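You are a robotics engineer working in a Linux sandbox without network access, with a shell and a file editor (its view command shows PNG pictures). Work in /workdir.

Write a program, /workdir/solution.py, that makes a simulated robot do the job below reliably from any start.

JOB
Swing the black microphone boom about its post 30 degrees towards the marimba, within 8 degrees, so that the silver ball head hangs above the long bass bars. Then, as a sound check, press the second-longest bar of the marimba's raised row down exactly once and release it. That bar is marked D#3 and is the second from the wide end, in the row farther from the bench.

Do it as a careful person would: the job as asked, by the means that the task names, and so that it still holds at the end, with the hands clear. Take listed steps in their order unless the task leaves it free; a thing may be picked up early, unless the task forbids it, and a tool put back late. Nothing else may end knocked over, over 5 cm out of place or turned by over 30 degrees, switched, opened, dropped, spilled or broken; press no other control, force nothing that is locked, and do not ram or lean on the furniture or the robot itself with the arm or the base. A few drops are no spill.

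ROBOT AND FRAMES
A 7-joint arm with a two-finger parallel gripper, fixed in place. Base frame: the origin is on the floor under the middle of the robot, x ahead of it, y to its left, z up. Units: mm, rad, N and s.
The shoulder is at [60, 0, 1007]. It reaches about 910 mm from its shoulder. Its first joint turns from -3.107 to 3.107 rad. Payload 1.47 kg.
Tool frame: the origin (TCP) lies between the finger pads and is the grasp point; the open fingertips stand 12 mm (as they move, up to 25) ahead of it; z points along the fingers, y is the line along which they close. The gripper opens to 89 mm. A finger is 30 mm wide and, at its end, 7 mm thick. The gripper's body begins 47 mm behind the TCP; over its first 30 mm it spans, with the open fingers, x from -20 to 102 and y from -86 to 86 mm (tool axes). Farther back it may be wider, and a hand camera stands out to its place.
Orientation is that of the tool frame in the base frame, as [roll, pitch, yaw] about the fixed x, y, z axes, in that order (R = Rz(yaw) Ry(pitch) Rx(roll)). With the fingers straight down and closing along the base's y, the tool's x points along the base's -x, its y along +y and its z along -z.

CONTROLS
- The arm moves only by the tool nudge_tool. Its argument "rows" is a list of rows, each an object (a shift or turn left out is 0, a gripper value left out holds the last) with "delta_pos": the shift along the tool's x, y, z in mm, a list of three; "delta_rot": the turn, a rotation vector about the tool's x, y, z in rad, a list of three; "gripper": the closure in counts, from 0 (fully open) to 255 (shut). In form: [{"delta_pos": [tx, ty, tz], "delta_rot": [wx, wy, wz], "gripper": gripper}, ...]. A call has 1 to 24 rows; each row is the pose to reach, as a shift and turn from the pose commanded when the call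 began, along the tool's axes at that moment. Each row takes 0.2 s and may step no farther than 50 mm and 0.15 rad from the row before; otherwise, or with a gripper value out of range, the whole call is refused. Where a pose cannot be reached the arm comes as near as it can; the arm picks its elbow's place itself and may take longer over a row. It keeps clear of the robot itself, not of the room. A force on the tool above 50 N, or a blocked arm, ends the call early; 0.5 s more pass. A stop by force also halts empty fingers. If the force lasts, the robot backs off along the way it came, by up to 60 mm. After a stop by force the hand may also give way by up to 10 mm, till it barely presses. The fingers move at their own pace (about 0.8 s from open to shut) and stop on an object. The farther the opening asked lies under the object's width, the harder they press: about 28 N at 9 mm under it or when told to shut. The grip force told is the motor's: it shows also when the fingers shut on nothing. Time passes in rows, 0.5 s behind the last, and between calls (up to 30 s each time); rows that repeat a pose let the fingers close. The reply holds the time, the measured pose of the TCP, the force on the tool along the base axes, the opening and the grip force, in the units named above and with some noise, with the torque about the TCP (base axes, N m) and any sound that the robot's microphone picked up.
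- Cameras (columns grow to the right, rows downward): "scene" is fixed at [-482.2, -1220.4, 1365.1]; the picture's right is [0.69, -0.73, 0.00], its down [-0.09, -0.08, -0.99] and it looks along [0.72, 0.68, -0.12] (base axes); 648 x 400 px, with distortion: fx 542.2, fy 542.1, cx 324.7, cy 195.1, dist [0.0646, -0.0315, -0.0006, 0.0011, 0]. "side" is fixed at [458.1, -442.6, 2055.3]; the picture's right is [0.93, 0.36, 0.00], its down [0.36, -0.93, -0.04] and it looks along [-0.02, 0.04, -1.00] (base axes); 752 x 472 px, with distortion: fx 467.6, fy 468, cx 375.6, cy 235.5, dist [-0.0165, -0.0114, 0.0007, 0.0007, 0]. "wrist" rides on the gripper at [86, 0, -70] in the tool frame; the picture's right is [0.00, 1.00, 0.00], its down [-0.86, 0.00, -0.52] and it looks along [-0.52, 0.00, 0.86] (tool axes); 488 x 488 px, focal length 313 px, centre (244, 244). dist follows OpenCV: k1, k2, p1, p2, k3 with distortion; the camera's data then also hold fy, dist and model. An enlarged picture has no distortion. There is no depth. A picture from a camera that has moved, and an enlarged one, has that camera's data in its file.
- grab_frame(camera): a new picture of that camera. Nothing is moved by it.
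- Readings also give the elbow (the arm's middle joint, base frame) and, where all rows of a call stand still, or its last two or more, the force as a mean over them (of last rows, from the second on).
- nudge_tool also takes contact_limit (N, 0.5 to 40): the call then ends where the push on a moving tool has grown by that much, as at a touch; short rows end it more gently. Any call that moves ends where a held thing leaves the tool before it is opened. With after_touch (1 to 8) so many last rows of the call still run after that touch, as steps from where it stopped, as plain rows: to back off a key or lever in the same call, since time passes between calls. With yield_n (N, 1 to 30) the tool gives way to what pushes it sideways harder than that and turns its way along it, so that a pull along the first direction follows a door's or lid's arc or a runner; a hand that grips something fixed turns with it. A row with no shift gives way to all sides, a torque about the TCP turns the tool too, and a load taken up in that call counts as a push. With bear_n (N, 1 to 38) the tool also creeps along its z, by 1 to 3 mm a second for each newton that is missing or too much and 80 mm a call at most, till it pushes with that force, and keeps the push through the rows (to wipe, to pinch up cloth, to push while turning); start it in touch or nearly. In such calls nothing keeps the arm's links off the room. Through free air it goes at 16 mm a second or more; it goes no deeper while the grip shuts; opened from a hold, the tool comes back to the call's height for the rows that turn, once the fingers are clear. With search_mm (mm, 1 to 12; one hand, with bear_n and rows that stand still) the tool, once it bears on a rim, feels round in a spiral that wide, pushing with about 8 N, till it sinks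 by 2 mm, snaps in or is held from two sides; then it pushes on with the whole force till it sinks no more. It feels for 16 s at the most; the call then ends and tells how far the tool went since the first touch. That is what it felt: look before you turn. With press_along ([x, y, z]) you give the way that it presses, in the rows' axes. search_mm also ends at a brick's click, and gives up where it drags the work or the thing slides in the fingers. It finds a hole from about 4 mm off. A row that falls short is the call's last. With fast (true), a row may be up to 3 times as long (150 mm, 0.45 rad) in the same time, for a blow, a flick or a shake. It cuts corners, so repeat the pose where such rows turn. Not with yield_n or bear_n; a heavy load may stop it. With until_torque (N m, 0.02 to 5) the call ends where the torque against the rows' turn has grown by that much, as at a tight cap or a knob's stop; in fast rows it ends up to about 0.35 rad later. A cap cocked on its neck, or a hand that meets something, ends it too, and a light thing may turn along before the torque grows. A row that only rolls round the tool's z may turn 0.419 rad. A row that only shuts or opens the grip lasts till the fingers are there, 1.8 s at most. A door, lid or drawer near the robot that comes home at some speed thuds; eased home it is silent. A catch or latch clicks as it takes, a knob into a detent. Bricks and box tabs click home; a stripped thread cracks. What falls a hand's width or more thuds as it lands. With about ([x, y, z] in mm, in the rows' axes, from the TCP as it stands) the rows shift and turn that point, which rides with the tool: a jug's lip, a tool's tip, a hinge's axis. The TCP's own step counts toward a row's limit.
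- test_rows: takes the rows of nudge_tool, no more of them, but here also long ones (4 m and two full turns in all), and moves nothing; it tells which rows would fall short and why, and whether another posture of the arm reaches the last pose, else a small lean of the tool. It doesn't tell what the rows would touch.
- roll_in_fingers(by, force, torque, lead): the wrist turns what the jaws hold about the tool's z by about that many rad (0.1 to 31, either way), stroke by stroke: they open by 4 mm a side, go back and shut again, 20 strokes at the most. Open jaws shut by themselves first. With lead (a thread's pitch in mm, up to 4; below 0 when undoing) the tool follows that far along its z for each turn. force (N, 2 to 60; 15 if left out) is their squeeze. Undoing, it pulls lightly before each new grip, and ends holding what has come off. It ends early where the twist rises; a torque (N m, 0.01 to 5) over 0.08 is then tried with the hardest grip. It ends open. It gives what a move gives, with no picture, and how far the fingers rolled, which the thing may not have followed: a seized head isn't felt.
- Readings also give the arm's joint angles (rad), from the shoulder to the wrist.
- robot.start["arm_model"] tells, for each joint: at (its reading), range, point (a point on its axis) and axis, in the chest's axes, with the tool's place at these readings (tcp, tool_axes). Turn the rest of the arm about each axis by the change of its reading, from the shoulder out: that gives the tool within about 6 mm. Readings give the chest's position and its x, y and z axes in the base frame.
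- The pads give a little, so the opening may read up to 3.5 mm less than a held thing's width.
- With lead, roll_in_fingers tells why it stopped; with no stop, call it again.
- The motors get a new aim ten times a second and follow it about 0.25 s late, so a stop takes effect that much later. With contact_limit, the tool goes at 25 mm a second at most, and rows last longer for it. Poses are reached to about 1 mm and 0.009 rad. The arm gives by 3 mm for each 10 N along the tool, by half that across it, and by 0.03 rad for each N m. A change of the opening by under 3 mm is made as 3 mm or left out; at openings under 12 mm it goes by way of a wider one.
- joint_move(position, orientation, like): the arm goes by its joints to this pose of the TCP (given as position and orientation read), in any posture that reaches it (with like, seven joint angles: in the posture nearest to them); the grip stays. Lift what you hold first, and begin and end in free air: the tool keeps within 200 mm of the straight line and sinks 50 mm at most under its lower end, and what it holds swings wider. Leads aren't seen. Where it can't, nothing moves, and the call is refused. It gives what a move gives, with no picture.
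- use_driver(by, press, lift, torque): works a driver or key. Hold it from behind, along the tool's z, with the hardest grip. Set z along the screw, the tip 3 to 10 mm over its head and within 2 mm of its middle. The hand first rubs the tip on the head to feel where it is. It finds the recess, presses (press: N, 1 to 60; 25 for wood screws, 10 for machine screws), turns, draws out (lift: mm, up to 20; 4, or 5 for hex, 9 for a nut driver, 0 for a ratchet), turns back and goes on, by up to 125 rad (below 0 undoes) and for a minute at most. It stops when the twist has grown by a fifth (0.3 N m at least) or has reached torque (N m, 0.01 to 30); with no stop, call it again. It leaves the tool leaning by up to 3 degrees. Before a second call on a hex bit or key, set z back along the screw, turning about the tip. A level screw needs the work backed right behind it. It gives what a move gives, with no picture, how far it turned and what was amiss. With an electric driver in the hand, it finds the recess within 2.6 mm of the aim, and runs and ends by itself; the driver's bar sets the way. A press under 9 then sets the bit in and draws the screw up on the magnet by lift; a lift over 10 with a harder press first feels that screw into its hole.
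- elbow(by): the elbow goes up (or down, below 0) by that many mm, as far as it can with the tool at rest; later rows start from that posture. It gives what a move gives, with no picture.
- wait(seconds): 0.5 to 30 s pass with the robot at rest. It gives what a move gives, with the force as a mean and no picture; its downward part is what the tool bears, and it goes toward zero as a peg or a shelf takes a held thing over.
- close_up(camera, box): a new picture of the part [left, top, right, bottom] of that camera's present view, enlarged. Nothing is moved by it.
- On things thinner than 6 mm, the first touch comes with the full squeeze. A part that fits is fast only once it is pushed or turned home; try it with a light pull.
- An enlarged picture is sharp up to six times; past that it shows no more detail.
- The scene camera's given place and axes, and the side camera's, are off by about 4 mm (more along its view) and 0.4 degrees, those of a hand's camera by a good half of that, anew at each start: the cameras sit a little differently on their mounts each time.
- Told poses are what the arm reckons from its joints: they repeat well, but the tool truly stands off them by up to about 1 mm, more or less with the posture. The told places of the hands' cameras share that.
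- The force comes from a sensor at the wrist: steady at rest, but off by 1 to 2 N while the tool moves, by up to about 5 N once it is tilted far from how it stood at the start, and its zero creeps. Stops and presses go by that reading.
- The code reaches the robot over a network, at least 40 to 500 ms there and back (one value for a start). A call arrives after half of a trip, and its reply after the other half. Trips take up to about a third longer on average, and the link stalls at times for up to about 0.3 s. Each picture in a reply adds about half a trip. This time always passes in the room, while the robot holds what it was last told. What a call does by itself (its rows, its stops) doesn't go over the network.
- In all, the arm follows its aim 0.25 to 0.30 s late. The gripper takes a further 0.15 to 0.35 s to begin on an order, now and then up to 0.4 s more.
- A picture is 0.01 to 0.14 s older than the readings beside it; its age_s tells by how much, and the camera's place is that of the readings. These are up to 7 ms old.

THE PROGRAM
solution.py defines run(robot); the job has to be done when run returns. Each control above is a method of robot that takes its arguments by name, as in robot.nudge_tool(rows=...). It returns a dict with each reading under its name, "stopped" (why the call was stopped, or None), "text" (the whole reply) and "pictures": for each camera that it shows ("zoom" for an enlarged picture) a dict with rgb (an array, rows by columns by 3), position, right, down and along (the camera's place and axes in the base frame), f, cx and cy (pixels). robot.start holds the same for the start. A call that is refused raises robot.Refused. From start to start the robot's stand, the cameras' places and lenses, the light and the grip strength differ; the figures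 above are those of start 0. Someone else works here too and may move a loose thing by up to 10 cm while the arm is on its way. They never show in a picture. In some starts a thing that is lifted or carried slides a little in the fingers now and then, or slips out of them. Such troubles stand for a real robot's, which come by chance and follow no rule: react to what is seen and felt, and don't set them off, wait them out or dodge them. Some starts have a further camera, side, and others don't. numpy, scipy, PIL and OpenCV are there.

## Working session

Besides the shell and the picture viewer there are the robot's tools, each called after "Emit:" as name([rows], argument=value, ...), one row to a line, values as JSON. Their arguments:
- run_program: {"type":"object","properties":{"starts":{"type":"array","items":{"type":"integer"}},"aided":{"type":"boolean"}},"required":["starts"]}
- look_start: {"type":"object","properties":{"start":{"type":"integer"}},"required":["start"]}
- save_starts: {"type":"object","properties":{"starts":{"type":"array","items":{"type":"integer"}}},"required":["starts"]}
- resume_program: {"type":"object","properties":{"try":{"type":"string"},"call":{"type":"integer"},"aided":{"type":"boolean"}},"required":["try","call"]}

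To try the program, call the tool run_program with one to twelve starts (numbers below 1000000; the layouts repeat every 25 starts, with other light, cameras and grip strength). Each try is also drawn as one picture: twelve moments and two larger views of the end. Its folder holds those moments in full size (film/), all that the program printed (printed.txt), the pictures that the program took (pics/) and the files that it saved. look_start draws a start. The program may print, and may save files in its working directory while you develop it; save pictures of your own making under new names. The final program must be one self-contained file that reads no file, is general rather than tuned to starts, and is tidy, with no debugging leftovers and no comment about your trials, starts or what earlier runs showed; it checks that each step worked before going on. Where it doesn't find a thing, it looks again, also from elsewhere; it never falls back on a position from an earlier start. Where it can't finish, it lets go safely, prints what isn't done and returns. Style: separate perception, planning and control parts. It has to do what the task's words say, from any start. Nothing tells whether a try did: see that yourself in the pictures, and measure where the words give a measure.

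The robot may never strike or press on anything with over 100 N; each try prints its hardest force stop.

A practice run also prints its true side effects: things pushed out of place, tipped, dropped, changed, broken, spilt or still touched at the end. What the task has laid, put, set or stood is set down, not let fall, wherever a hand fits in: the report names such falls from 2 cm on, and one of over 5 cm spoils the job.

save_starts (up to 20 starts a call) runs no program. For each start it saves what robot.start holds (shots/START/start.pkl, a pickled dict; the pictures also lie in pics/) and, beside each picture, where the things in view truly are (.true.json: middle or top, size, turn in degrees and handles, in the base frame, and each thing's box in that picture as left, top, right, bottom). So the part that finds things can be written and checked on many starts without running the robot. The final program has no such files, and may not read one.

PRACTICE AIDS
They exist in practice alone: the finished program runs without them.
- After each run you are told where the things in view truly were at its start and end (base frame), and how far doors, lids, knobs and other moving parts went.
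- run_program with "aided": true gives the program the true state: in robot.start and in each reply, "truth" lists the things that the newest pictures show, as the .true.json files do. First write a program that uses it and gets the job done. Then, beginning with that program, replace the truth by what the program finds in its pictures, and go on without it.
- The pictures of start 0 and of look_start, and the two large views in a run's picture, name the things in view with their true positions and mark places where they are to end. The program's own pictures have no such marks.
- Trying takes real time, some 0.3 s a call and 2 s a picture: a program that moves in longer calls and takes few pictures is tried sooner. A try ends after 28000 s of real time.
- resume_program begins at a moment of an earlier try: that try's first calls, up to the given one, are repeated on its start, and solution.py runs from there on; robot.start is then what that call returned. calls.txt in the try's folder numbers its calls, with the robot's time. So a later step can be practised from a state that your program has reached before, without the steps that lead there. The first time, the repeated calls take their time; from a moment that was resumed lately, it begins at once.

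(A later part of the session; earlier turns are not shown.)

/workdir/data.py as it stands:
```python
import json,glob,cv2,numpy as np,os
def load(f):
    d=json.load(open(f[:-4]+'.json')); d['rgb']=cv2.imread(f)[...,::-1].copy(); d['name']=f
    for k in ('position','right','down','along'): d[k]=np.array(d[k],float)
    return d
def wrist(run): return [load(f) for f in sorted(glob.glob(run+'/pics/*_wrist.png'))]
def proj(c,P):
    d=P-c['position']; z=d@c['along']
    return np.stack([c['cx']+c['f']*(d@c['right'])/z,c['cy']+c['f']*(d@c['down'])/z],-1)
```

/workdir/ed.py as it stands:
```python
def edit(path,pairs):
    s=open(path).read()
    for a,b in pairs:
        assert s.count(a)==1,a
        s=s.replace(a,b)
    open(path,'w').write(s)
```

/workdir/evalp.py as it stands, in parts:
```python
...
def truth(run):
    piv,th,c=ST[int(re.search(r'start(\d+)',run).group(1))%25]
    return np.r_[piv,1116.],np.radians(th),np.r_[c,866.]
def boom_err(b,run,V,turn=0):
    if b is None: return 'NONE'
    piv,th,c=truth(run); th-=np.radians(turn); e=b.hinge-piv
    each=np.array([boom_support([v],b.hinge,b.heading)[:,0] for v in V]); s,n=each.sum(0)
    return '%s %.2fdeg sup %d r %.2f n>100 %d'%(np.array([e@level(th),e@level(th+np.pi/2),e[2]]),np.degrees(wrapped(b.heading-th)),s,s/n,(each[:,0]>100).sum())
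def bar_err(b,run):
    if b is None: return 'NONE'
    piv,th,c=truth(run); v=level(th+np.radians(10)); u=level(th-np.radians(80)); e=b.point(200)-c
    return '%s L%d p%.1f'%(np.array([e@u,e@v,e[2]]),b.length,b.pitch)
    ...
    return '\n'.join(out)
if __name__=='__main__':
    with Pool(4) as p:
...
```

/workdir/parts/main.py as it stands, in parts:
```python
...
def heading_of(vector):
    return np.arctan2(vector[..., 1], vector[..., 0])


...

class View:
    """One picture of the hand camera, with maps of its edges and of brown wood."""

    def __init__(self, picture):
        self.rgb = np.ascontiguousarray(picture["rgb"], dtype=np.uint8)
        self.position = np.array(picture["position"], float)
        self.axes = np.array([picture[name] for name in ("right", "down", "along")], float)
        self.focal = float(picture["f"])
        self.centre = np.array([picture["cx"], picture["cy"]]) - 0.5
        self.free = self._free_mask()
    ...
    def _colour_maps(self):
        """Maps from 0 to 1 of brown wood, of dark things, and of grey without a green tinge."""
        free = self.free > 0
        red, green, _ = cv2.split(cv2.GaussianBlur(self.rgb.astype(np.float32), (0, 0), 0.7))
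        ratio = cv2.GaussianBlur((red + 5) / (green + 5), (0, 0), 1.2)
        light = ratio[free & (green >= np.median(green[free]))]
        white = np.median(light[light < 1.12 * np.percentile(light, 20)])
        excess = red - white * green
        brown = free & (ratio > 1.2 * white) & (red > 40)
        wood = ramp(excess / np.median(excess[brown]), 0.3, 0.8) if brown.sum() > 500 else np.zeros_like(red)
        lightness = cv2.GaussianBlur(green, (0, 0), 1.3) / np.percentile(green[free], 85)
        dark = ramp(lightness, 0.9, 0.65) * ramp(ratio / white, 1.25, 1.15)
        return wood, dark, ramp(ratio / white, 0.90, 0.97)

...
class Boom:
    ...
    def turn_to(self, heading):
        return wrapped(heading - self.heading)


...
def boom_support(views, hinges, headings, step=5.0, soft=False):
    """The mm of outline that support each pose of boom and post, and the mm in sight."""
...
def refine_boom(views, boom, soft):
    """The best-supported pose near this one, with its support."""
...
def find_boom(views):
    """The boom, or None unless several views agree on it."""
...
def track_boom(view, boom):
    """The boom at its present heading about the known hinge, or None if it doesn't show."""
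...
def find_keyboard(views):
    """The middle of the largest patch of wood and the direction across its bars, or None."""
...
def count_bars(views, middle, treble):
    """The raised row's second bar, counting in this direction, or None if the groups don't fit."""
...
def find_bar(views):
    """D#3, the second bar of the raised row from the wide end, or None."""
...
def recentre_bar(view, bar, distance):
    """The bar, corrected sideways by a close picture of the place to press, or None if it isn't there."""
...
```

```bash
cd /workdir && cat > parts/h4.py <<'EOF'


_run = run
def run(robot):
    class Wrap:
        def __getattr__(self, name): return getattr(robot, name)
        def joint_move(self, **k): raise robot.Refused("harness")
    _run(Wrap())
EOF
cat parts/main.py parts/h4.py > solution.py
mkdir -p stress && cp parts/main.py stress/solution.py && cp evalp.py data.py stress/ && cat > stress/stress.py <<'EOF'
from evalp import *
def degrade(p,kind,rng):
    x=(p['rgb']/255.)**2.2
    if kind=='dark': x=x*0.5
    if kind=='bright': x=x*1.7
    if kind=='warm': x=x*[1.25,1,0.8]
    if kind=='cool': x=x*[0.8,1,1.25]
    y=255*np.clip(x,0,1)**(1/2.2)
    if kind=='blur': y=cv2.GaussianBlur(y,(0,0),0.9)
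    if kind=='grain': y=y+rng.normal(0,5,y.shape)
    return dict(p,rgb=np.clip(y,0,255).astype(np.uint8))
def job(a):
    run,kind=a; rng=np.random.default_rng(0)
    V=[View(degrade(p,kind,rng)) for p in wrist(run)]; S=V[1:8]
    b=find_boom(S); bar=find_bar(S); out=f'{run[-9:]} {kind:6s} {boom_err(b,run,S)} | {bar_err(bar,run)[:20]}'
    if b and bar:
        for i,turn in ((8,0),(9,30)):
            t=track_boom(V[i],replace(b,heading=b.heading-np.radians(turn)))
            out+=' | %.1f'%np.degrees(b.turn_to(t.heading)) if t else ' | NONE'
        out+=' | '+bar_err(recentre_bar(V[10],bar,100),run)[:6]
    return out
if __name__=='__main__':
    with Pool(2) as p:
        for o in p.imap(job,[(r,k) for r in sys.argv[1:] for k in ('dark','bright','warm','cool','blur','grain')]): print(o)
EOF
cd stress && OMP_NUM_THREADS=1 python stress.py ../runs/013_start1001 ../runs/013_start1008 ../runs/013_start1007 ../runs/010_start103 ../runs/010_start237 ../runs/013_start1002
```

```text
start1001 dark   [-1.7  1.6 -2.9] 0.02deg sup 557 r 0.29 n>100 3 | [-4.5 -1.4 -6. ] L38 | -0.2 | -30.0 | [-3.  
start1001 bright [-1.   1.9 -2. ] -0.03deg sup 525 r 0.28 n>100 3 | [-4.  -0.8 -6. ] L38 | -0.2 | -30.0 | [-2.5 
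start1001 warm   [-1.4  1.8 -2.5] -0.00deg sup 536 r 0.28 n>100 3 | [-2.3 -1.4 -8. ] L38 | -0.2 | -30.0 | [-2.8 
start1001 cool   [-0.7  2.  -2.1] -0.03deg sup 590 r 0.31 n>100 3 | [-2.1 -1.2 -8. ] L38 | -0.2 | -29.9 | [-2.6 
start1001 blur   [-0.9  1.8 -2.6] 0.00deg sup 568 r 0.30 n>100 3 | [-4.7 -1.2 -4. ] L38 | -0.2 | -30.0 | [-3.2 
start1001 grain  [-0.8  2.  -2.2] -0.02deg sup 528 r 0.28 n>100 3 | [-1.3 -1.5 -6. ] L37 | -0.2 | -30.0 | [-1.8 
start1008 dark   [-1.6  1.1  1.7] -0.10deg sup 470 r 0.31 n>100 2 | [-3.   3.9  2. ] L38 | -0.0 | -30.2 | [-1.5 
start1008 bright NONE | [-3.4  3.2  2. ] L38
start1008 warm   [0.2 1.7 3.2] -0.15deg sup 442 r 0.29 n>100 2 | [-2.4  2.8  2. ] L38 | 0.1 | -30.3 | [-2.4 
start1008 cool   [0.2 1.6 2.4] -0.15deg sup 488 r 0.32 n>100 2 | [-2.4  2.5  2. ] L38 | 0.1 | -30.2 | [-2.4 
start1008 blur   [-1.9  1.1  1.7] -0.08deg sup 466 r 0.31 n>100 2 | [-3.6  3.4  3. ] L38 | -0.0 | -30.3 | [-1.6 
start1008 grain  [-0.6  1.4  2.6] -0.14deg sup 456 r 0.30 n>100 2 | [-3.4  2.7  2. ] L38 | 0.1 | -30.3 | [-1.4 
start1007 dark   [ 8.7  3.5 10.5] -0.25deg sup 559 r 0.30 n>100 3 | [-9.3  4.4 11. ] L37 | 0.4 | -30.3 | [-3.3 
start1007 bright NONE | [-9.7  4.6 11. ] L37
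start1007 warm   [ 8.7  3.4 10.4] -0.24deg sup 554 r 0.30 n>100 3 | [-9.4  6.  11. ] L37 | 0.4 | -30.3 | [-4.9 
start1007 cool   [ 9.3  3.8 10.8] -0.28deg sup 568 r 0.31 n>100 3 | [-8.8  4.7  9. ] L37 | 0.4 | -30.3 | [-4.8 
start1007 blur   [ 8.7  3.5 10.5] -0.23deg sup 577 r 0.31 n>100 3 | [-8.7  5.   9. ] L37 | 0.4 | -30.3 | [-4.7 
start1007 grain  [ 8.   3.3 10.1] -0.22deg sup 535 r 0.29 n>100 3 | [-9.7  5.4 11. ] L37 | 0.4 | -30.2 | [-3.7 
_start103 dark   [ 3.9  0.4 -0.4] 0.08deg sup 508 r 0.34 n>100 2 | [-6.2  6.1  2. ] L38 | -0.2 | -29.9 | [-4.2 
_start103 bright [ 3.8  0.3 -0.4] 0.09deg sup 498 r 0.34 n>100 2 | [-4.6  7.7  0. ] L38 | -0.2 | -29.9 | [-3.1 
_start103 warm   [ 3.9  0.6 -0.1] 0.05deg sup 496 r 0.33 n>100 2 | [-5.1  5.8  0. ] L38 | -0.2 | -29.9 | [-3.6 
_start103 cool   [ 3.7  0.4 -0.6] 0.09deg sup 526 r 0.35 n>100 2 | [-5.4  7.2  1. ] L38 | -0.2 | -29.9 | [-3.9 
_start103 blur   [ 3.7  0.4 -0.2] 0.08deg sup 512 r 0.35 n>100 2 | [-3.4  6.9 -4. ] L38 | -0.2 | -29.9 | [-3.9 
_start103 grain  [ 5.5  0.4 -0.5] 0.08deg sup 489 r 0.33 n>100 2 | [-5.9  5.8  0. ] L38 | -0.3 | -30.0 | [-3.9 
_start237 dark   [ 0.5  3.3 -7. ] -0.03deg sup 669 r 0.37 n>100 3 | [-4.7  2.1 -6. ] L37 | -0.5 | -29.3 | [-5.2 
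_start237 bright [ 1.1  3.3 -6.6] -0.04deg sup 651 r 0.36 n>100 3 | [-4.5  2.7 -6. ] L37 | -0.5 | -29.4 | [-5.  
_start237 warm   [ 0.2  3.2 -7. ] -0.02deg sup 676 r 0.37 n>100 3 | [-3.7  3.6 -6. ] L37 | -0.5 | -29.3 | [-6.2 
_start237 cool   [ 0.9  3.4 -7.1] -0.04deg sup 678 r 0.37 n>100 3 | [-5.4  2.2 -6. ] L37 | -0.5 | -29.3 | [-4.4 
_start237 blur   [ 0.7  3.4 -7.2] -0.03deg sup 669 r 0.37 n>100 2 | [-5.8  1.8 -6. ] L37 | -0.6 | -29.4 | [-4.8 
_start237 grain  [ 0.7  3.2 -6.8] -0.02deg sup 620 r 0.34 n>100 3 | [-5.4  3.  -6. ] L38 | -0.5 | -29.4 | [-5.9 
start1002 dark   [ 0.1 -1.7 -0.4] -0.07deg sup 521 r 0.42 n>100 2 | [ 0.3  7.  -1. ] L37 | -0.0 | -30.0 | [-0.2 
start1002 bright NONE | [-0.2  7.   1. ] L37
start1002 warm   [ 1.1 -1.6  0.3] -0.09deg sup 511 r 0.41 n>100 2 | [-0.3  7.2  1. ] L37 | -0.0 | -30.0 | [1.2 7
start1002 cool   [-0.  -2.  -0.9] -0.03deg sup 527 r 0.42 n>100 2 | [0.7 5.4 1. ] L376 p | -0.0 | -30.0 | [0.2 5
start1002 blur   [-0.3 -1.9 -1.6] -0.01deg sup 535 r 0.43 n>100 2 | [ 0.3  6.1 -1. ] L37 | -0.0 | -30.2 | [ 0.3 
start1002 grain  [ 0.  -1.9 -0.9] -0.03deg sup 515 r 0.41 n>100 2 | [-0.3  6.  -2. ] L37 | -0.0 | -30.2 | [ 1.2 
```

Emit:
run_program(starts=[1006,223,227], aided=true)

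```text
start 1006: the program ran to its end; ended at 122 s after 63 calls; force stops 0; side effects: none; picture: runs/016_start1006/film.png
truly, at the start (base frame, mm): microphone boom middle [332.0, -828.0, 1115.0], turned to 25.0 degrees (shut 0.0, open 100.0); bass d sharp bar middle [775.0, -196.0, 862.0], slid to -0.0 (shut 0.0, open 5.0); boom clutch middle [407.0, -408.0, 1116.0], turned to 0.0 degrees (shut 0.0, open 90.0); boom extension middle [420.0, -331.0, 1116.0], slid to -0.0 (shut 0.0, open 200.0); ball-head microphone middle [411.0, -160.0, 1095.0], turned to 40.0 degrees (shut 0.0, open 70.0)
truly, at the end (base frame, mm): microphone boom middle [366.0, -844.0, 1115.0], turned to 54.8 degrees (shut 0.0, open 100.0); bass d sharp bar middle [775.0, -196.0, 862.0], slid to -0.0 (shut 0.0, open 5.0)
truly, parts that move: microphone boom turns from 0 (shut) to 100 (open) degrees: 25 at the start, 25 to 54.8 on the way, 54.8 at the end; bass d sharp bar slides from 0 (shut) to 5 (open) mm: -0 at the start, -0 to 5 on the way, -0 at the end; boom clutch turns from 0 (shut) to 90 (open) degrees: 0 at the start, 0 to 0 on the way, 0 at the end; boom extension slides from 0 (shut) to 200 (open) mm: -0 at the start, -0 to -0 on the way, 0 at the end; ball-head microphone turns from 0 (shut) to 70 (open) degrees: 40 at the start, 40 to 40 on the way, 40 at the end; microphone wing nut turns from 0 (shut) to 90 (open) degrees: -0 at the start, -0 to -0 on the way, -0 at the end; bass c bar slides from 0 (shut) to 5 (open) mm: 0 at the start, 0 to 0 on the way, 0 at the end; tuner power key slides from 0 (shut) to 2 (open) mm: -0 at the start, -0 to -0 on the way, -0 at the end
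Done: the boom is swung by 30.0 degrees and D#3 was pressed once.

start 223: the program ran to its end; ended at 143 s after 78 calls; force stops 0; side effects: none; picture: runs/016_start223/film.png
truly, at the start (base frame, mm): microphone boom middle [821.0, -421.0, 1115.0], turned to 25.0 degrees (shut 0.0, open 100.0); bass d sharp bar middle [687.0, 339.0, 862.0], slid to -0.0 (shut 0.0, open 5.0); ball-head microphone middle [403.0, 107.0, 1095.0], turned to 40.0 degrees (shut 0.0, open 70.0); microphone wing nut middle [468.0, 122.0, 1116.0], turned to -0.0 degrees (shut 0.0, open 90.0); boom extension middle [531.0, -8.0, 1116.0], slid to -0.0 (shut 0.0, open 200.0); boom clutch middle [576.0, -71.0, 1116.0], turned to 0.0 degrees (shut 0.0, open 90.0)
truly, at the end (base frame, mm): microphone boom middle [856.0, -408.0, 1115.0], turned to 54.4 degrees (shut 0.0, open 100.0); bass d sharp bar middle [687.0, 339.0, 862.0], slid to -0.0 (shut 0.0, open 5.0); boom clutch middle [814.0, 17.0, 1116.0], turned to 0.0 degrees (shut 0.0, open 90.0)
truly, parts that move: microphone boom turns from 0 (shut) to 100 (open) degrees: 25 at the start, 24.6 to 54.4 on the way, 54.4 at the end; bass d sharp bar slides from 0 (shut) to 5 (open) mm: -0 at the start, -0 to 5 on the way, -0 at the end; ball-head microphone turns from 0 (shut) to 70 (open) degrees: 40 at the start, 40 to 40 on the way, 40 at the end; microphone wing nut turns from 0 (shut) to 90 (open) degrees: -0 at the start, -0 to -0 on the way, -0 at the end; boom extension slides from 0 (shut) to 200 (open) mm: -0 at the start, -0 to -0 on the way, 0 at the end; boom clutch turns from 0 (shut) to 90 (open) degrees: 0 at the start, 0 to 0 on the way, 0 at the end; bass c bar slides from 0 (shut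) to 5 (open) mm: 0 at the start, 0 to 0 on the way, 0 at the end; tuner power key slides from 0 (shut) to 2 (open) mm: -0 at the start, -0 to -0 on the way, -0 at the end
Done: the boom is swung by 29.6 degrees and D#3 was pressed once.

start 227: the program ran to its end; ended at 132 s after 67 calls; force stops 0; side effects: none; picture: runs/016_start227/film.png
truly, at the start (base frame, mm): microphone boom middle [232.0, -778.0, 1115.0], turned to 25.0 degrees (shut 0.0, open 100.0); bass d sharp bar middle [675.0, -146.0, 862.0], slid to -0.0 (shut 0.0, open 5.0); microphone wing nut middle [367.0, -145.0, 1116.0], turned to -0.0 degrees (shut 0.0, open 90.0); ball-head microphone middle [311.0, -110.0, 1095.0], turned to 40.0 degrees (shut 0.0, open 70.0); boom extension middle [320.0, -281.0, 1116.0], slid to -0.0 (shut 0.0, open 200.0); boom clutch middle [307.0, -358.0, 1116.0], turned to 0.0 degrees (shut 0.0, open 90.0)
truly, at the end (base frame, mm): microphone boom middle [267.0, -795.0, 1115.0], turned to 55.6 degrees (shut 0.0, open 100.0); bass d sharp bar middle [675.0, -146.0, 862.0], slid to -0.0 (shut 0.0, open 5.0); boom clutch middle [545.0, -471.0, 1116.0], turned to 0.0 degrees (shut 0.0, open 90.0); boom extension middle [596.0, -412.0, 1116.0], slid to 0.0 (shut 0.0, open 200.0)
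truly, parts that move: microphone boom turns from 0 (shut) to 100 (open) degrees: 25 at the start, 25 to 55.6 on the way, 55.6 at the end; bass d sharp bar slides from 0 (shut) to 5 (open) mm: -0 at the start, -0 to 5 on the way, -0 at the end; microphone wing nut turns from 0 (shut) to 90 (open) degrees: -0 at the start, -0 to -0 on the way, -0 at the end; ball-head microphone turns from 0 (shut) to 70 (open) degrees: 40 at the start, 40 to 40 on the way, 40 at the end; boom extension slides from 0 (shut) to 200 (open) mm: -0 at the start, -0 to -0 on the way, 0 at the end; boom clutch turns from 0 (shut) to 90 (open) degrees: 0 at the start, 0 to 0 on the way, 0 at the end; bass c bar slides from 0 (shut) to 5 (open) mm: 0 at the start, 0 to 0 on the way, 0 at the end; tuner power key slides from 0 (shut) to 2 (open) mm: -0 at the start, -0 to -0 on the way, -0 at the end
Done: the boom is swung by 30.5 degrees and D#3 was pressed once.
```

```bash
cd /workdir && cp parts/main.py solution.py && cd stress && python - <<'EOF'
from stress import *
import glob
print('clipped share in real survey views:',sorted([(round(max((p['rgb'].max(2)>=250).mean() for p in wrist(r)[1:8]),2),r[-4:]) for r in glob.glob('../runs/01[03]_*')+glob.glob('../runs/009_*')])[::-1][:8])
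rows=[]
for run in ('../runs/013_start1008','../runs/013_start1002'):
    V=[View(degrade(p,'bright',None)) for p in wrist(run)][1:8]
    piv,th,c=truth(run); b,s=refine_boom(V,Boom(piv,th),False); print(boom_err(b,run,V),[boom_support([v],b.hinge,b.heading)[:,0].round() for v in V[:3]])
    rows+=[np.hstack([v.rgb[...,::-1],np.dstack([v.dark*255]*3).astype(np.uint8),np.dstack([v.neutral*255]*3).astype(np.uint8)]) for v in V[:1]]
cv2.imwrite('../view/a.png',np.vstack(rows))
EOF
```

```text
clipped share in real survey views: [(np.float64(0.14), '1005'), (np.float64(0.09), '1010'), (np.float64(0.06), 't226'), (np.float64(0.04), 't306'), (np.float64(0.04), 't116'), (np.float64(0.04), '1007'), (np.float64(0.04), '1004'), (np.float64(0.03), 't308')]
[-1.6  1.   1.8] -0.08deg sup 301 r 0.20 n>100 2 [array([121., 745.]), array([136., 650.]), array([ 44., 125.])]
[ 0.8 -1.7 -0.9] -0.05deg sup 270 r 0.22 n>100 1 [array([ 42., 755.]), array([144., 380.]), array([ 85., 120.])]
```

View /workdir/view/a.png

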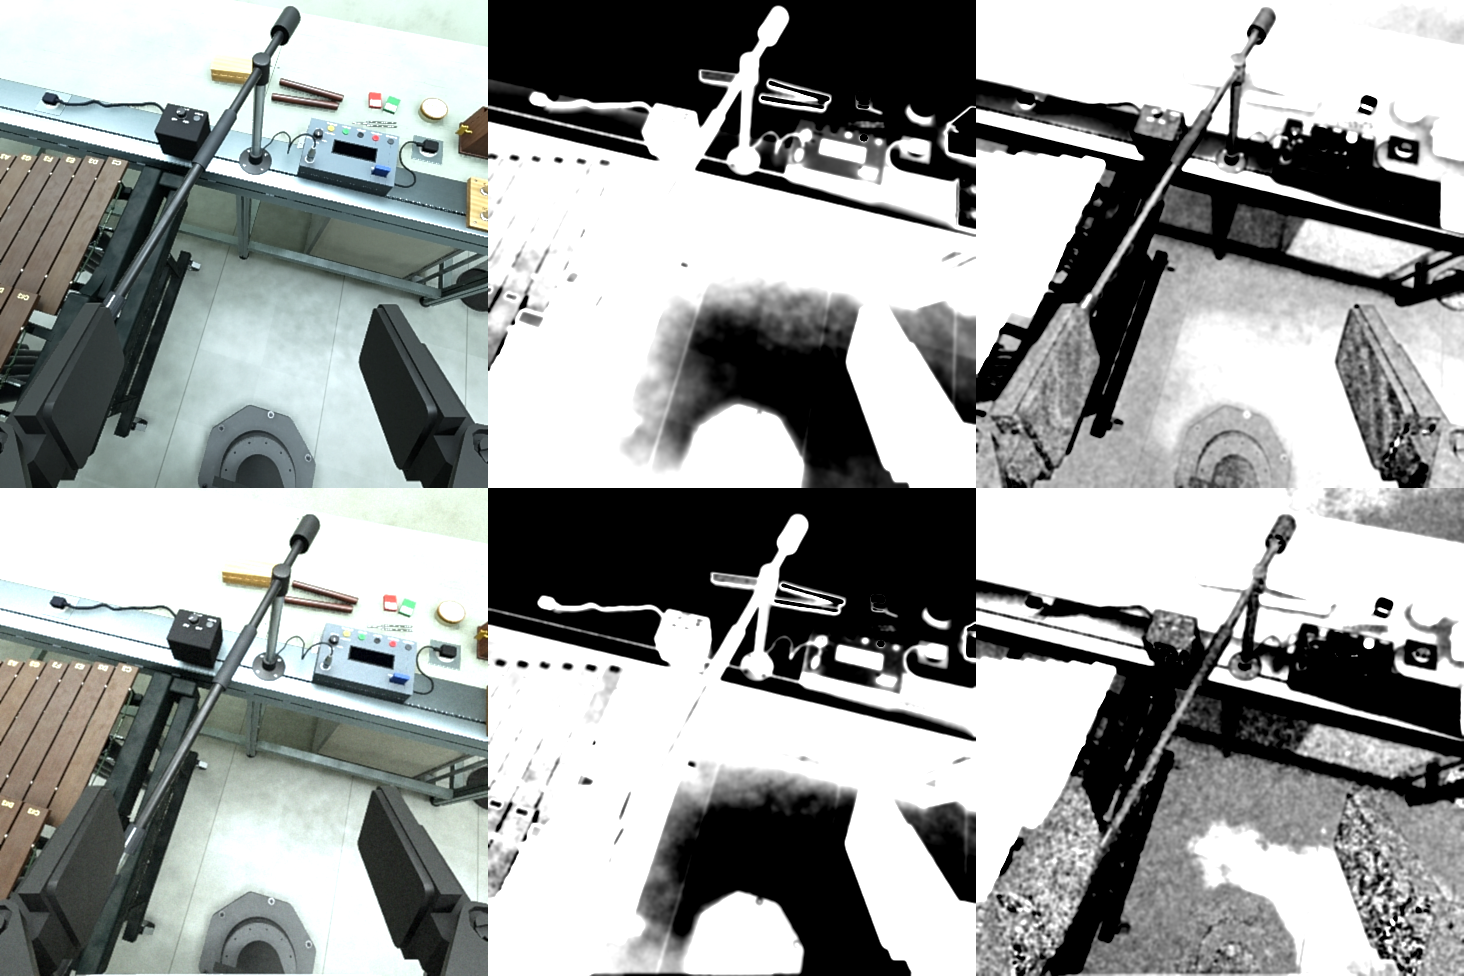

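```bash
cd /workdir && python - <<'EOF'
from ed import edit
edit('parts/main.py',[
('''        light = ratio[free & (green >= np.median(green[free]))]
''','''        unclipped = free & (np.maximum(red, green) <= max(240, np.percentile(green[free], 20)))
        light = ratio[unclipped & (green >= np.median(green[unclipped]))]
'''),
])
EOF
sed -i 's/max(240, np.percentile(green\[free\], 20)))/240)/' parts/main.py
python - <<'EOF'
from ed import edit
edit('/workdir/parts/main.py',[
('''        unclipped = free & (np.maximum(red, green) <= 240)
''','''        unclipped = np.maximum(red, green) < 240
        unclipped = free & unclipped if (free & unclipped).any() else free
'''),
])
edit('/workdir/parts/main.py',[
('''        free = self.free > 0
        red, green, _ = cv2.split(cv2.GaussianBlur(self.rgb.astype(np.float32), (0, 0), 0.7))
        ratio = cv2.GaussianBlur((red + 5) / (green + 5), (0, 0), 1.2)
        unclipped = np.maximum(red, green) < 240
        unclipped = free & unclipped if (free & unclipped).any() else free
        light = ratio[unclipped & (green >= np.median(green[unclipped]))]
        white = np.median(light[light < 1.12 * np.percentile(light, 20)])
''','''        free = self.free > 0
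        red, green, _ = cv2.split(cv2.GaussianBlur(self.rgb.astype(np.float32), (0, 0), 0.7))
        ratio = cv2.GaussianBlur((red + 5) / (green + 5), (0, 0), 1.2)
        unclipped = free & (np.maximum(red, green) < 240)
        white = white_ratio(ratio[unclipped], green[unclipped])
'''),
('''class View:
''','''def white_ratio(ratios, greens):
    """The ratio of red to green that light grey things have among these pixels."""
    if len(ratios) == 0:
        return 1.0
    light = ratios[greens >= np.median(greens)]
    return np.median(light[light < 1.12 * np.percentile(light, 20)])


class View:
'''),
])
EOF
cp parts/main.py solution.py; cp parts/main.py stress/solution.py; cd stress; sed -i "s/for k in ('dark','bright','warm','cool','blur','grain')/for k in KINDS/; s/^def job(a):/import os; KINDS=os.environ['KINDS'].split()\ndef job(a):/; s/    if kind=='warm'/    if kind=='glare': x=x*2.4\n    if kind=='warm'/" stress.py
KINDS="none bright glare" OMP_NUM_THREADS=1 python stress.py ../runs/013_start10{00,01,02,04,07,08,10} ../runs/010_start{103,226,237} ../runs/009_start306
```

```text
start1000 none   [-5.3 -1.1 -3.2] -0.12deg sup 575 r 0.39 n>100 2 | [ 4.3  3.4 -5. ] L37 | -0.0 | -30.0 | [-0.2 
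start1000 bright [-5.1 -0.9 -3. ] -0.13deg sup 585 r 0.39 n>100 2 | [ 3.6  2.  -5. ] L37 | -0.0 | -30.0 | [-0.9 
start1000 glare  [-5.4 -1.3 -3.9] -0.09deg sup 548 r 0.37 n>100 2 | [ 4.2  2.5 -6. ] L37 | -0.2 | -30.0 | [-0.3 
start1001 none   [-0.8  2.  -2.1] -0.01deg sup 539 r 0.28 n>100 3 | [-3.4 -0.4 -6. ] L38 | -0.2 | -30.0 | [-3.9 
start1001 bright [-1.   2.1 -2.2] -0.05deg sup 600 r 0.32 n>100 3 | [-3.3 -0.4 -4. ] L38 | -0.2 | -30.0 | [-3.3 
start1001 glare  [-1.3  2.  -2.3] -0.03deg sup 618 r 0.33 n>100 3 | [  0.4  -0.7 -10. ]  | -0.2 | -29.9 | [ -2.6
start1002 none   [ 0.1 -1.9 -0.9] -0.03deg sup 518 r 0.41 n>100 2 | [-0.9  7.2  1. ] L37 | -0.0 | -30.2 | [0.6 7
start1002 bright [-0.1 -1.9 -0.9] -0.04deg sup 505 r 0.40 n>100 2 | [ 0.6  6.3 -2. ] L37 | -0.0 | -30.2 | [ 0.1 
start1002 glare  [ 0.7 -1.8 -2.5] -0.01deg sup 452 r 0.36 n>100 2 | NONE
start1004 none   [4.9 2.9 4.7] 0.08deg sup 620 r 0.34 n>100 3 | [-2.9  1.9  1. ] L37 | 0.4 | -30.2 | [-3.9 
start1004 bright [5.  2.9 4.7] 0.09deg sup 625 r 0.34 n>100 3 | [-4.2  1.4  2. ] L37 | 0.4 | -30.2 | [-4.7 
start1004 glare  [5.  2.7 4.3] 0.10deg sup 548 r 0.30 n>100 3 | [-3.1  0.7  2. ] L37 | 0.4 | -30.2 | [-3.6 
start1007 none   [ 9.1  3.7 10.8] -0.25deg sup 554 r 0.30 n>100 3 | [-9.5  4.3 11. ] L37 | 0.4 | -30.3 | [-5.  
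start1007 bright [10.3  4.2 11.2] -0.33deg sup 515 r 0.28 n>100 3 | NONE
start1007 glare  NONE | [-7.3  4.6  9. ] L36
start1008 none   [-1.6  1.1  2.1] -0.10deg sup 457 r 0.30 n>100 2 | [-3.   2.2  2. ] L38 | 0.1 | -30.3 | [-3.  
start1008 bright [-0.2  1.7  2.7] -0.17deg sup 506 r 0.33 n>100 2 | [-2.9  3.2  2. ] L38 | 0.1 | -30.3 | [-2.9 
start1008 glare  [-1.8  1.1  1.3] -0.09deg sup 491 r 0.32 n>100 2 | NONE
start1010 none   [5.7 6.6 4.1] -0.38deg sup 622 r 0.34 n>100 3 | [-7.2  2.7  4. ] L37 | 0.1 | -29.9 | [-3.7 
start1010 bright [5.  6.3 3.7] -0.39deg sup 493 r 0.26 n>100 3 | [-6.8  1.9  3. ] L37 | 0.1 | -29.7 | [-4.8 
start1010 glare  NONE | [-7.6  3.1  3. ] L37
_start103 none   [ 3.9  0.6 -0.1] 0.06deg sup 498 r 0.34 n>100 2 | [-6.3  6.8  1. ] L38 | -0.2 | -29.9 | [-4.8 
_start103 bright [ 3.8  0.4 -0.5] 0.08deg sup 511 r 0.34 n>100 2 | [-4.7  6.3  0. ] L38 | -0.2 | -29.9 | [-5.2 
_start103 glare  [ 4.1  0.6 -0. ] 0.06deg sup 511 r 0.34 n>100 2 | NONE
_start226 none   [-8.9 -2.6 -9.1] -0.09deg sup 692 r 0.36 n>100 3 | [  9.7  -0.7 -23. ]  | -0.3 | -30.2 | [  2.2
_start226 bright [-8.9 -2.6 -9.1] -0.08deg sup 691 r 0.36 n>100 3 | [  9.   -1.3 -23. ]  | -0.5 | -30.2 | [  3. 
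_start226 glare  [-9.  -3.  -9.6] -0.06deg sup 635 r 0.33 n>100 3 | [  8.9  -1.1 -23. ]  | -0.5 | -30.2 | [  2.9
_start237 none   [ 0.9  3.3 -6.9] -0.03deg sup 667 r 0.37 n>100 3 | [-4.4  3.  -6. ] L37 | -0.5 | -29.4 | [-5.4 
_start237 bright [ 1.   3.4 -7. ] -0.04deg sup 673 r 0.37 n>100 3 | [-5.2  1.8 -6. ] L37 | -0.6 | -29.4 | [-5.7 
_start237 glare  [ 1.   3.5 -6.9] -0.06deg sup 671 r 0.37 n>100 3 | [-4.1  3.1 -6. ] L37 | -0.6 | -29.4 | [-5.1 
_start306 none   [-6.5 -1.3 -4.8] -0.14deg sup 627 r 0.34 n>100 2 | [ 4.4  1.4 -6. ] L38 | -0.0 | -30.0 | [-0.1 
_start306 bright [-6.3 -1.2 -4.6] -0.15deg sup 633 r 0.34 n>100 2 | [ 3.7  1.7 -5. ] L38 | -0.0 | -30.0 | [ 0.7 
_start306 glare  [-6.8 -1.5 -5.8] -0.12deg sup 604 r 0.33 n>100 2 | [ 3.8  3.3 -6. ] L38 | -0.2 | -30.0 | [-0.7 
```

```bash
cd /workdir/stress && cat > white.py <<'EOF'
from stress import *
import glob
def parts(rgb,free):
    red, green, _ = cv2.split(cv2.GaussianBlur(rgb.astype(np.float32), (0, 0), 0.7))
    ratio = cv2.GaussianBlur((red + 5) / (green + 5), (0, 0), 1.2)
    return red[::2,::2],green[::2,::2],ratio[::2,::2],free[::2,::2]
def core(l,p=20): return np.median(l[l<1.12*np.percentile(l,p)])
def old(r,g,q,f): return core(q[f&(g>=np.median(g[f]))])
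def new(r,g,q,f):
    u=f&(np.maximum(r,g)<240); return core(q[u&(g>=np.median(g[u]))])
def p5(r,g,q,f):
    u=f&(np.maximum(r,g)<240); return core(q[u&(g>=np.median(g[u]))],5)
def low(r,g,q,f):
    u=f&(np.maximum(r,g)<240); return core(q[u&(g>=np.percentile(g[u],30))],20)
def bounded(r,g,q,f):
    # wood is excluded by a first guess from all light pixels
    w=old(r,g,q,f); u=f&(np.maximum(r,g)<240)&(q<1.12*w); return np.median(q[u&(g>=np.median(g[u]))])
E=[old,new,p5,low,bounded]; res={}
for run in sorted(glob.glob('../runs/01[03]_*')+glob.glob('../runs/009_*')):
    P=wrist(run)[1:]; free=View(P[0]).free>0
    for p in P:
        ref=old(*parts(p['rgb'],free))
        for k in ('none','bright','glare'):
            a=parts(degrade(p,k,None)['rgb'],free)
            res.setdefault(k,[]).append([e(*a)/ref for e in E])
np.set_printoptions(precision=3)
for k,v in res.items():
    print(k)
    for e,c in zip(E,np.array(v).T): print('  ',e.__name__.ljust(8),np.percentile(c,[0,2,10,50,90,98,100]))
EOF
python white.py
```

```text
Traceback (most recent call last):
  File "/workdir/stress/white.py", line 1, in <module>
    from stress import *
  File "/workdir/stress/stress.py", line 13, in <module>
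    import os; KINDS=os.environ['KINDS'].split()
                     ~~~~~~~~~~^^^^^^^^^
KeyError: 'KINDS'
```

```bash
cd /workdir/stress && KINDS=x python white.py
```

```text
none
   old      [0.998 0.999 1.    1.    1.    1.    1.001]
   new      [0.998 0.999 1.    1.    1.    1.    1.001]
   p5       [0.998 0.999 0.999 1.    1.    1.    1.001]
   low      [0.994 0.997 0.999 1.    1.    1.001 1.005]
   bounded  [0.998 0.999 1.    1.    1.001 1.003 1.006]
bright
   old      [0.993 0.997 0.999 1.    1.014 1.035 1.076]
   new      [0.983 0.988 0.997 1.    1.004 1.01  1.014]
   p5       [0.983 0.988 0.996 1.    1.003 1.01  1.014]
   low      [0.974 0.983 0.993 0.999 1.001 1.009 1.013]
   bounded  [0.984 0.988 0.997 1.    1.004 1.01  1.015]
glare
   old      [0.981 0.989 0.998 1.    1.054 1.077 1.104]
   new      [0.981 0.983 0.99  0.999 1.004 1.01  1.017]
   p5       [0.979 0.982 0.989 0.999 1.003 1.01  1.016]
   low      [0.966 0.974 0.981 0.998 1.001 1.005 1.012]
   bounded  [0.976 0.984 0.991 0.999 1.006 1.012 1.031]
```

```bash
cd /workdir/stress && KINDS=x python - <<'EOF'
from stress import *
rows=[]
for run,k in (('../runs/013_start1007','bright'),('../runs/013_start1008','glare'),('../runs/010_start103','glare')):
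    V=[View(degrade(p,k,None)) for p in wrist(run)][1:8]
    m,a=find_keyboard(V); print(m,np.degrees(heading_of(a)),[count_bars(V,m,s*a) for s in (1,-1)])
    rows.append(np.hstack([cv2.resize(np.dstack([v.wood*v.free*255]*3).astype(np.uint8),(220,220)) for v in V]))
    rows.append(np.hstack([cv2.resize(v.rgb[...,::-1],(220,220)) for v in V]))
cv2.imwrite('../view/a.png',np.vstack(rows))
EOF
```

```text
[975.5 326.2 855. ] 44.60935508901245 [None, None]
[ 681.5 -799.9  840. ] -90.14978466703661 [None, None]
[  519.9 -1107.9   825. ] 89.87361737375045 [None, None]
```

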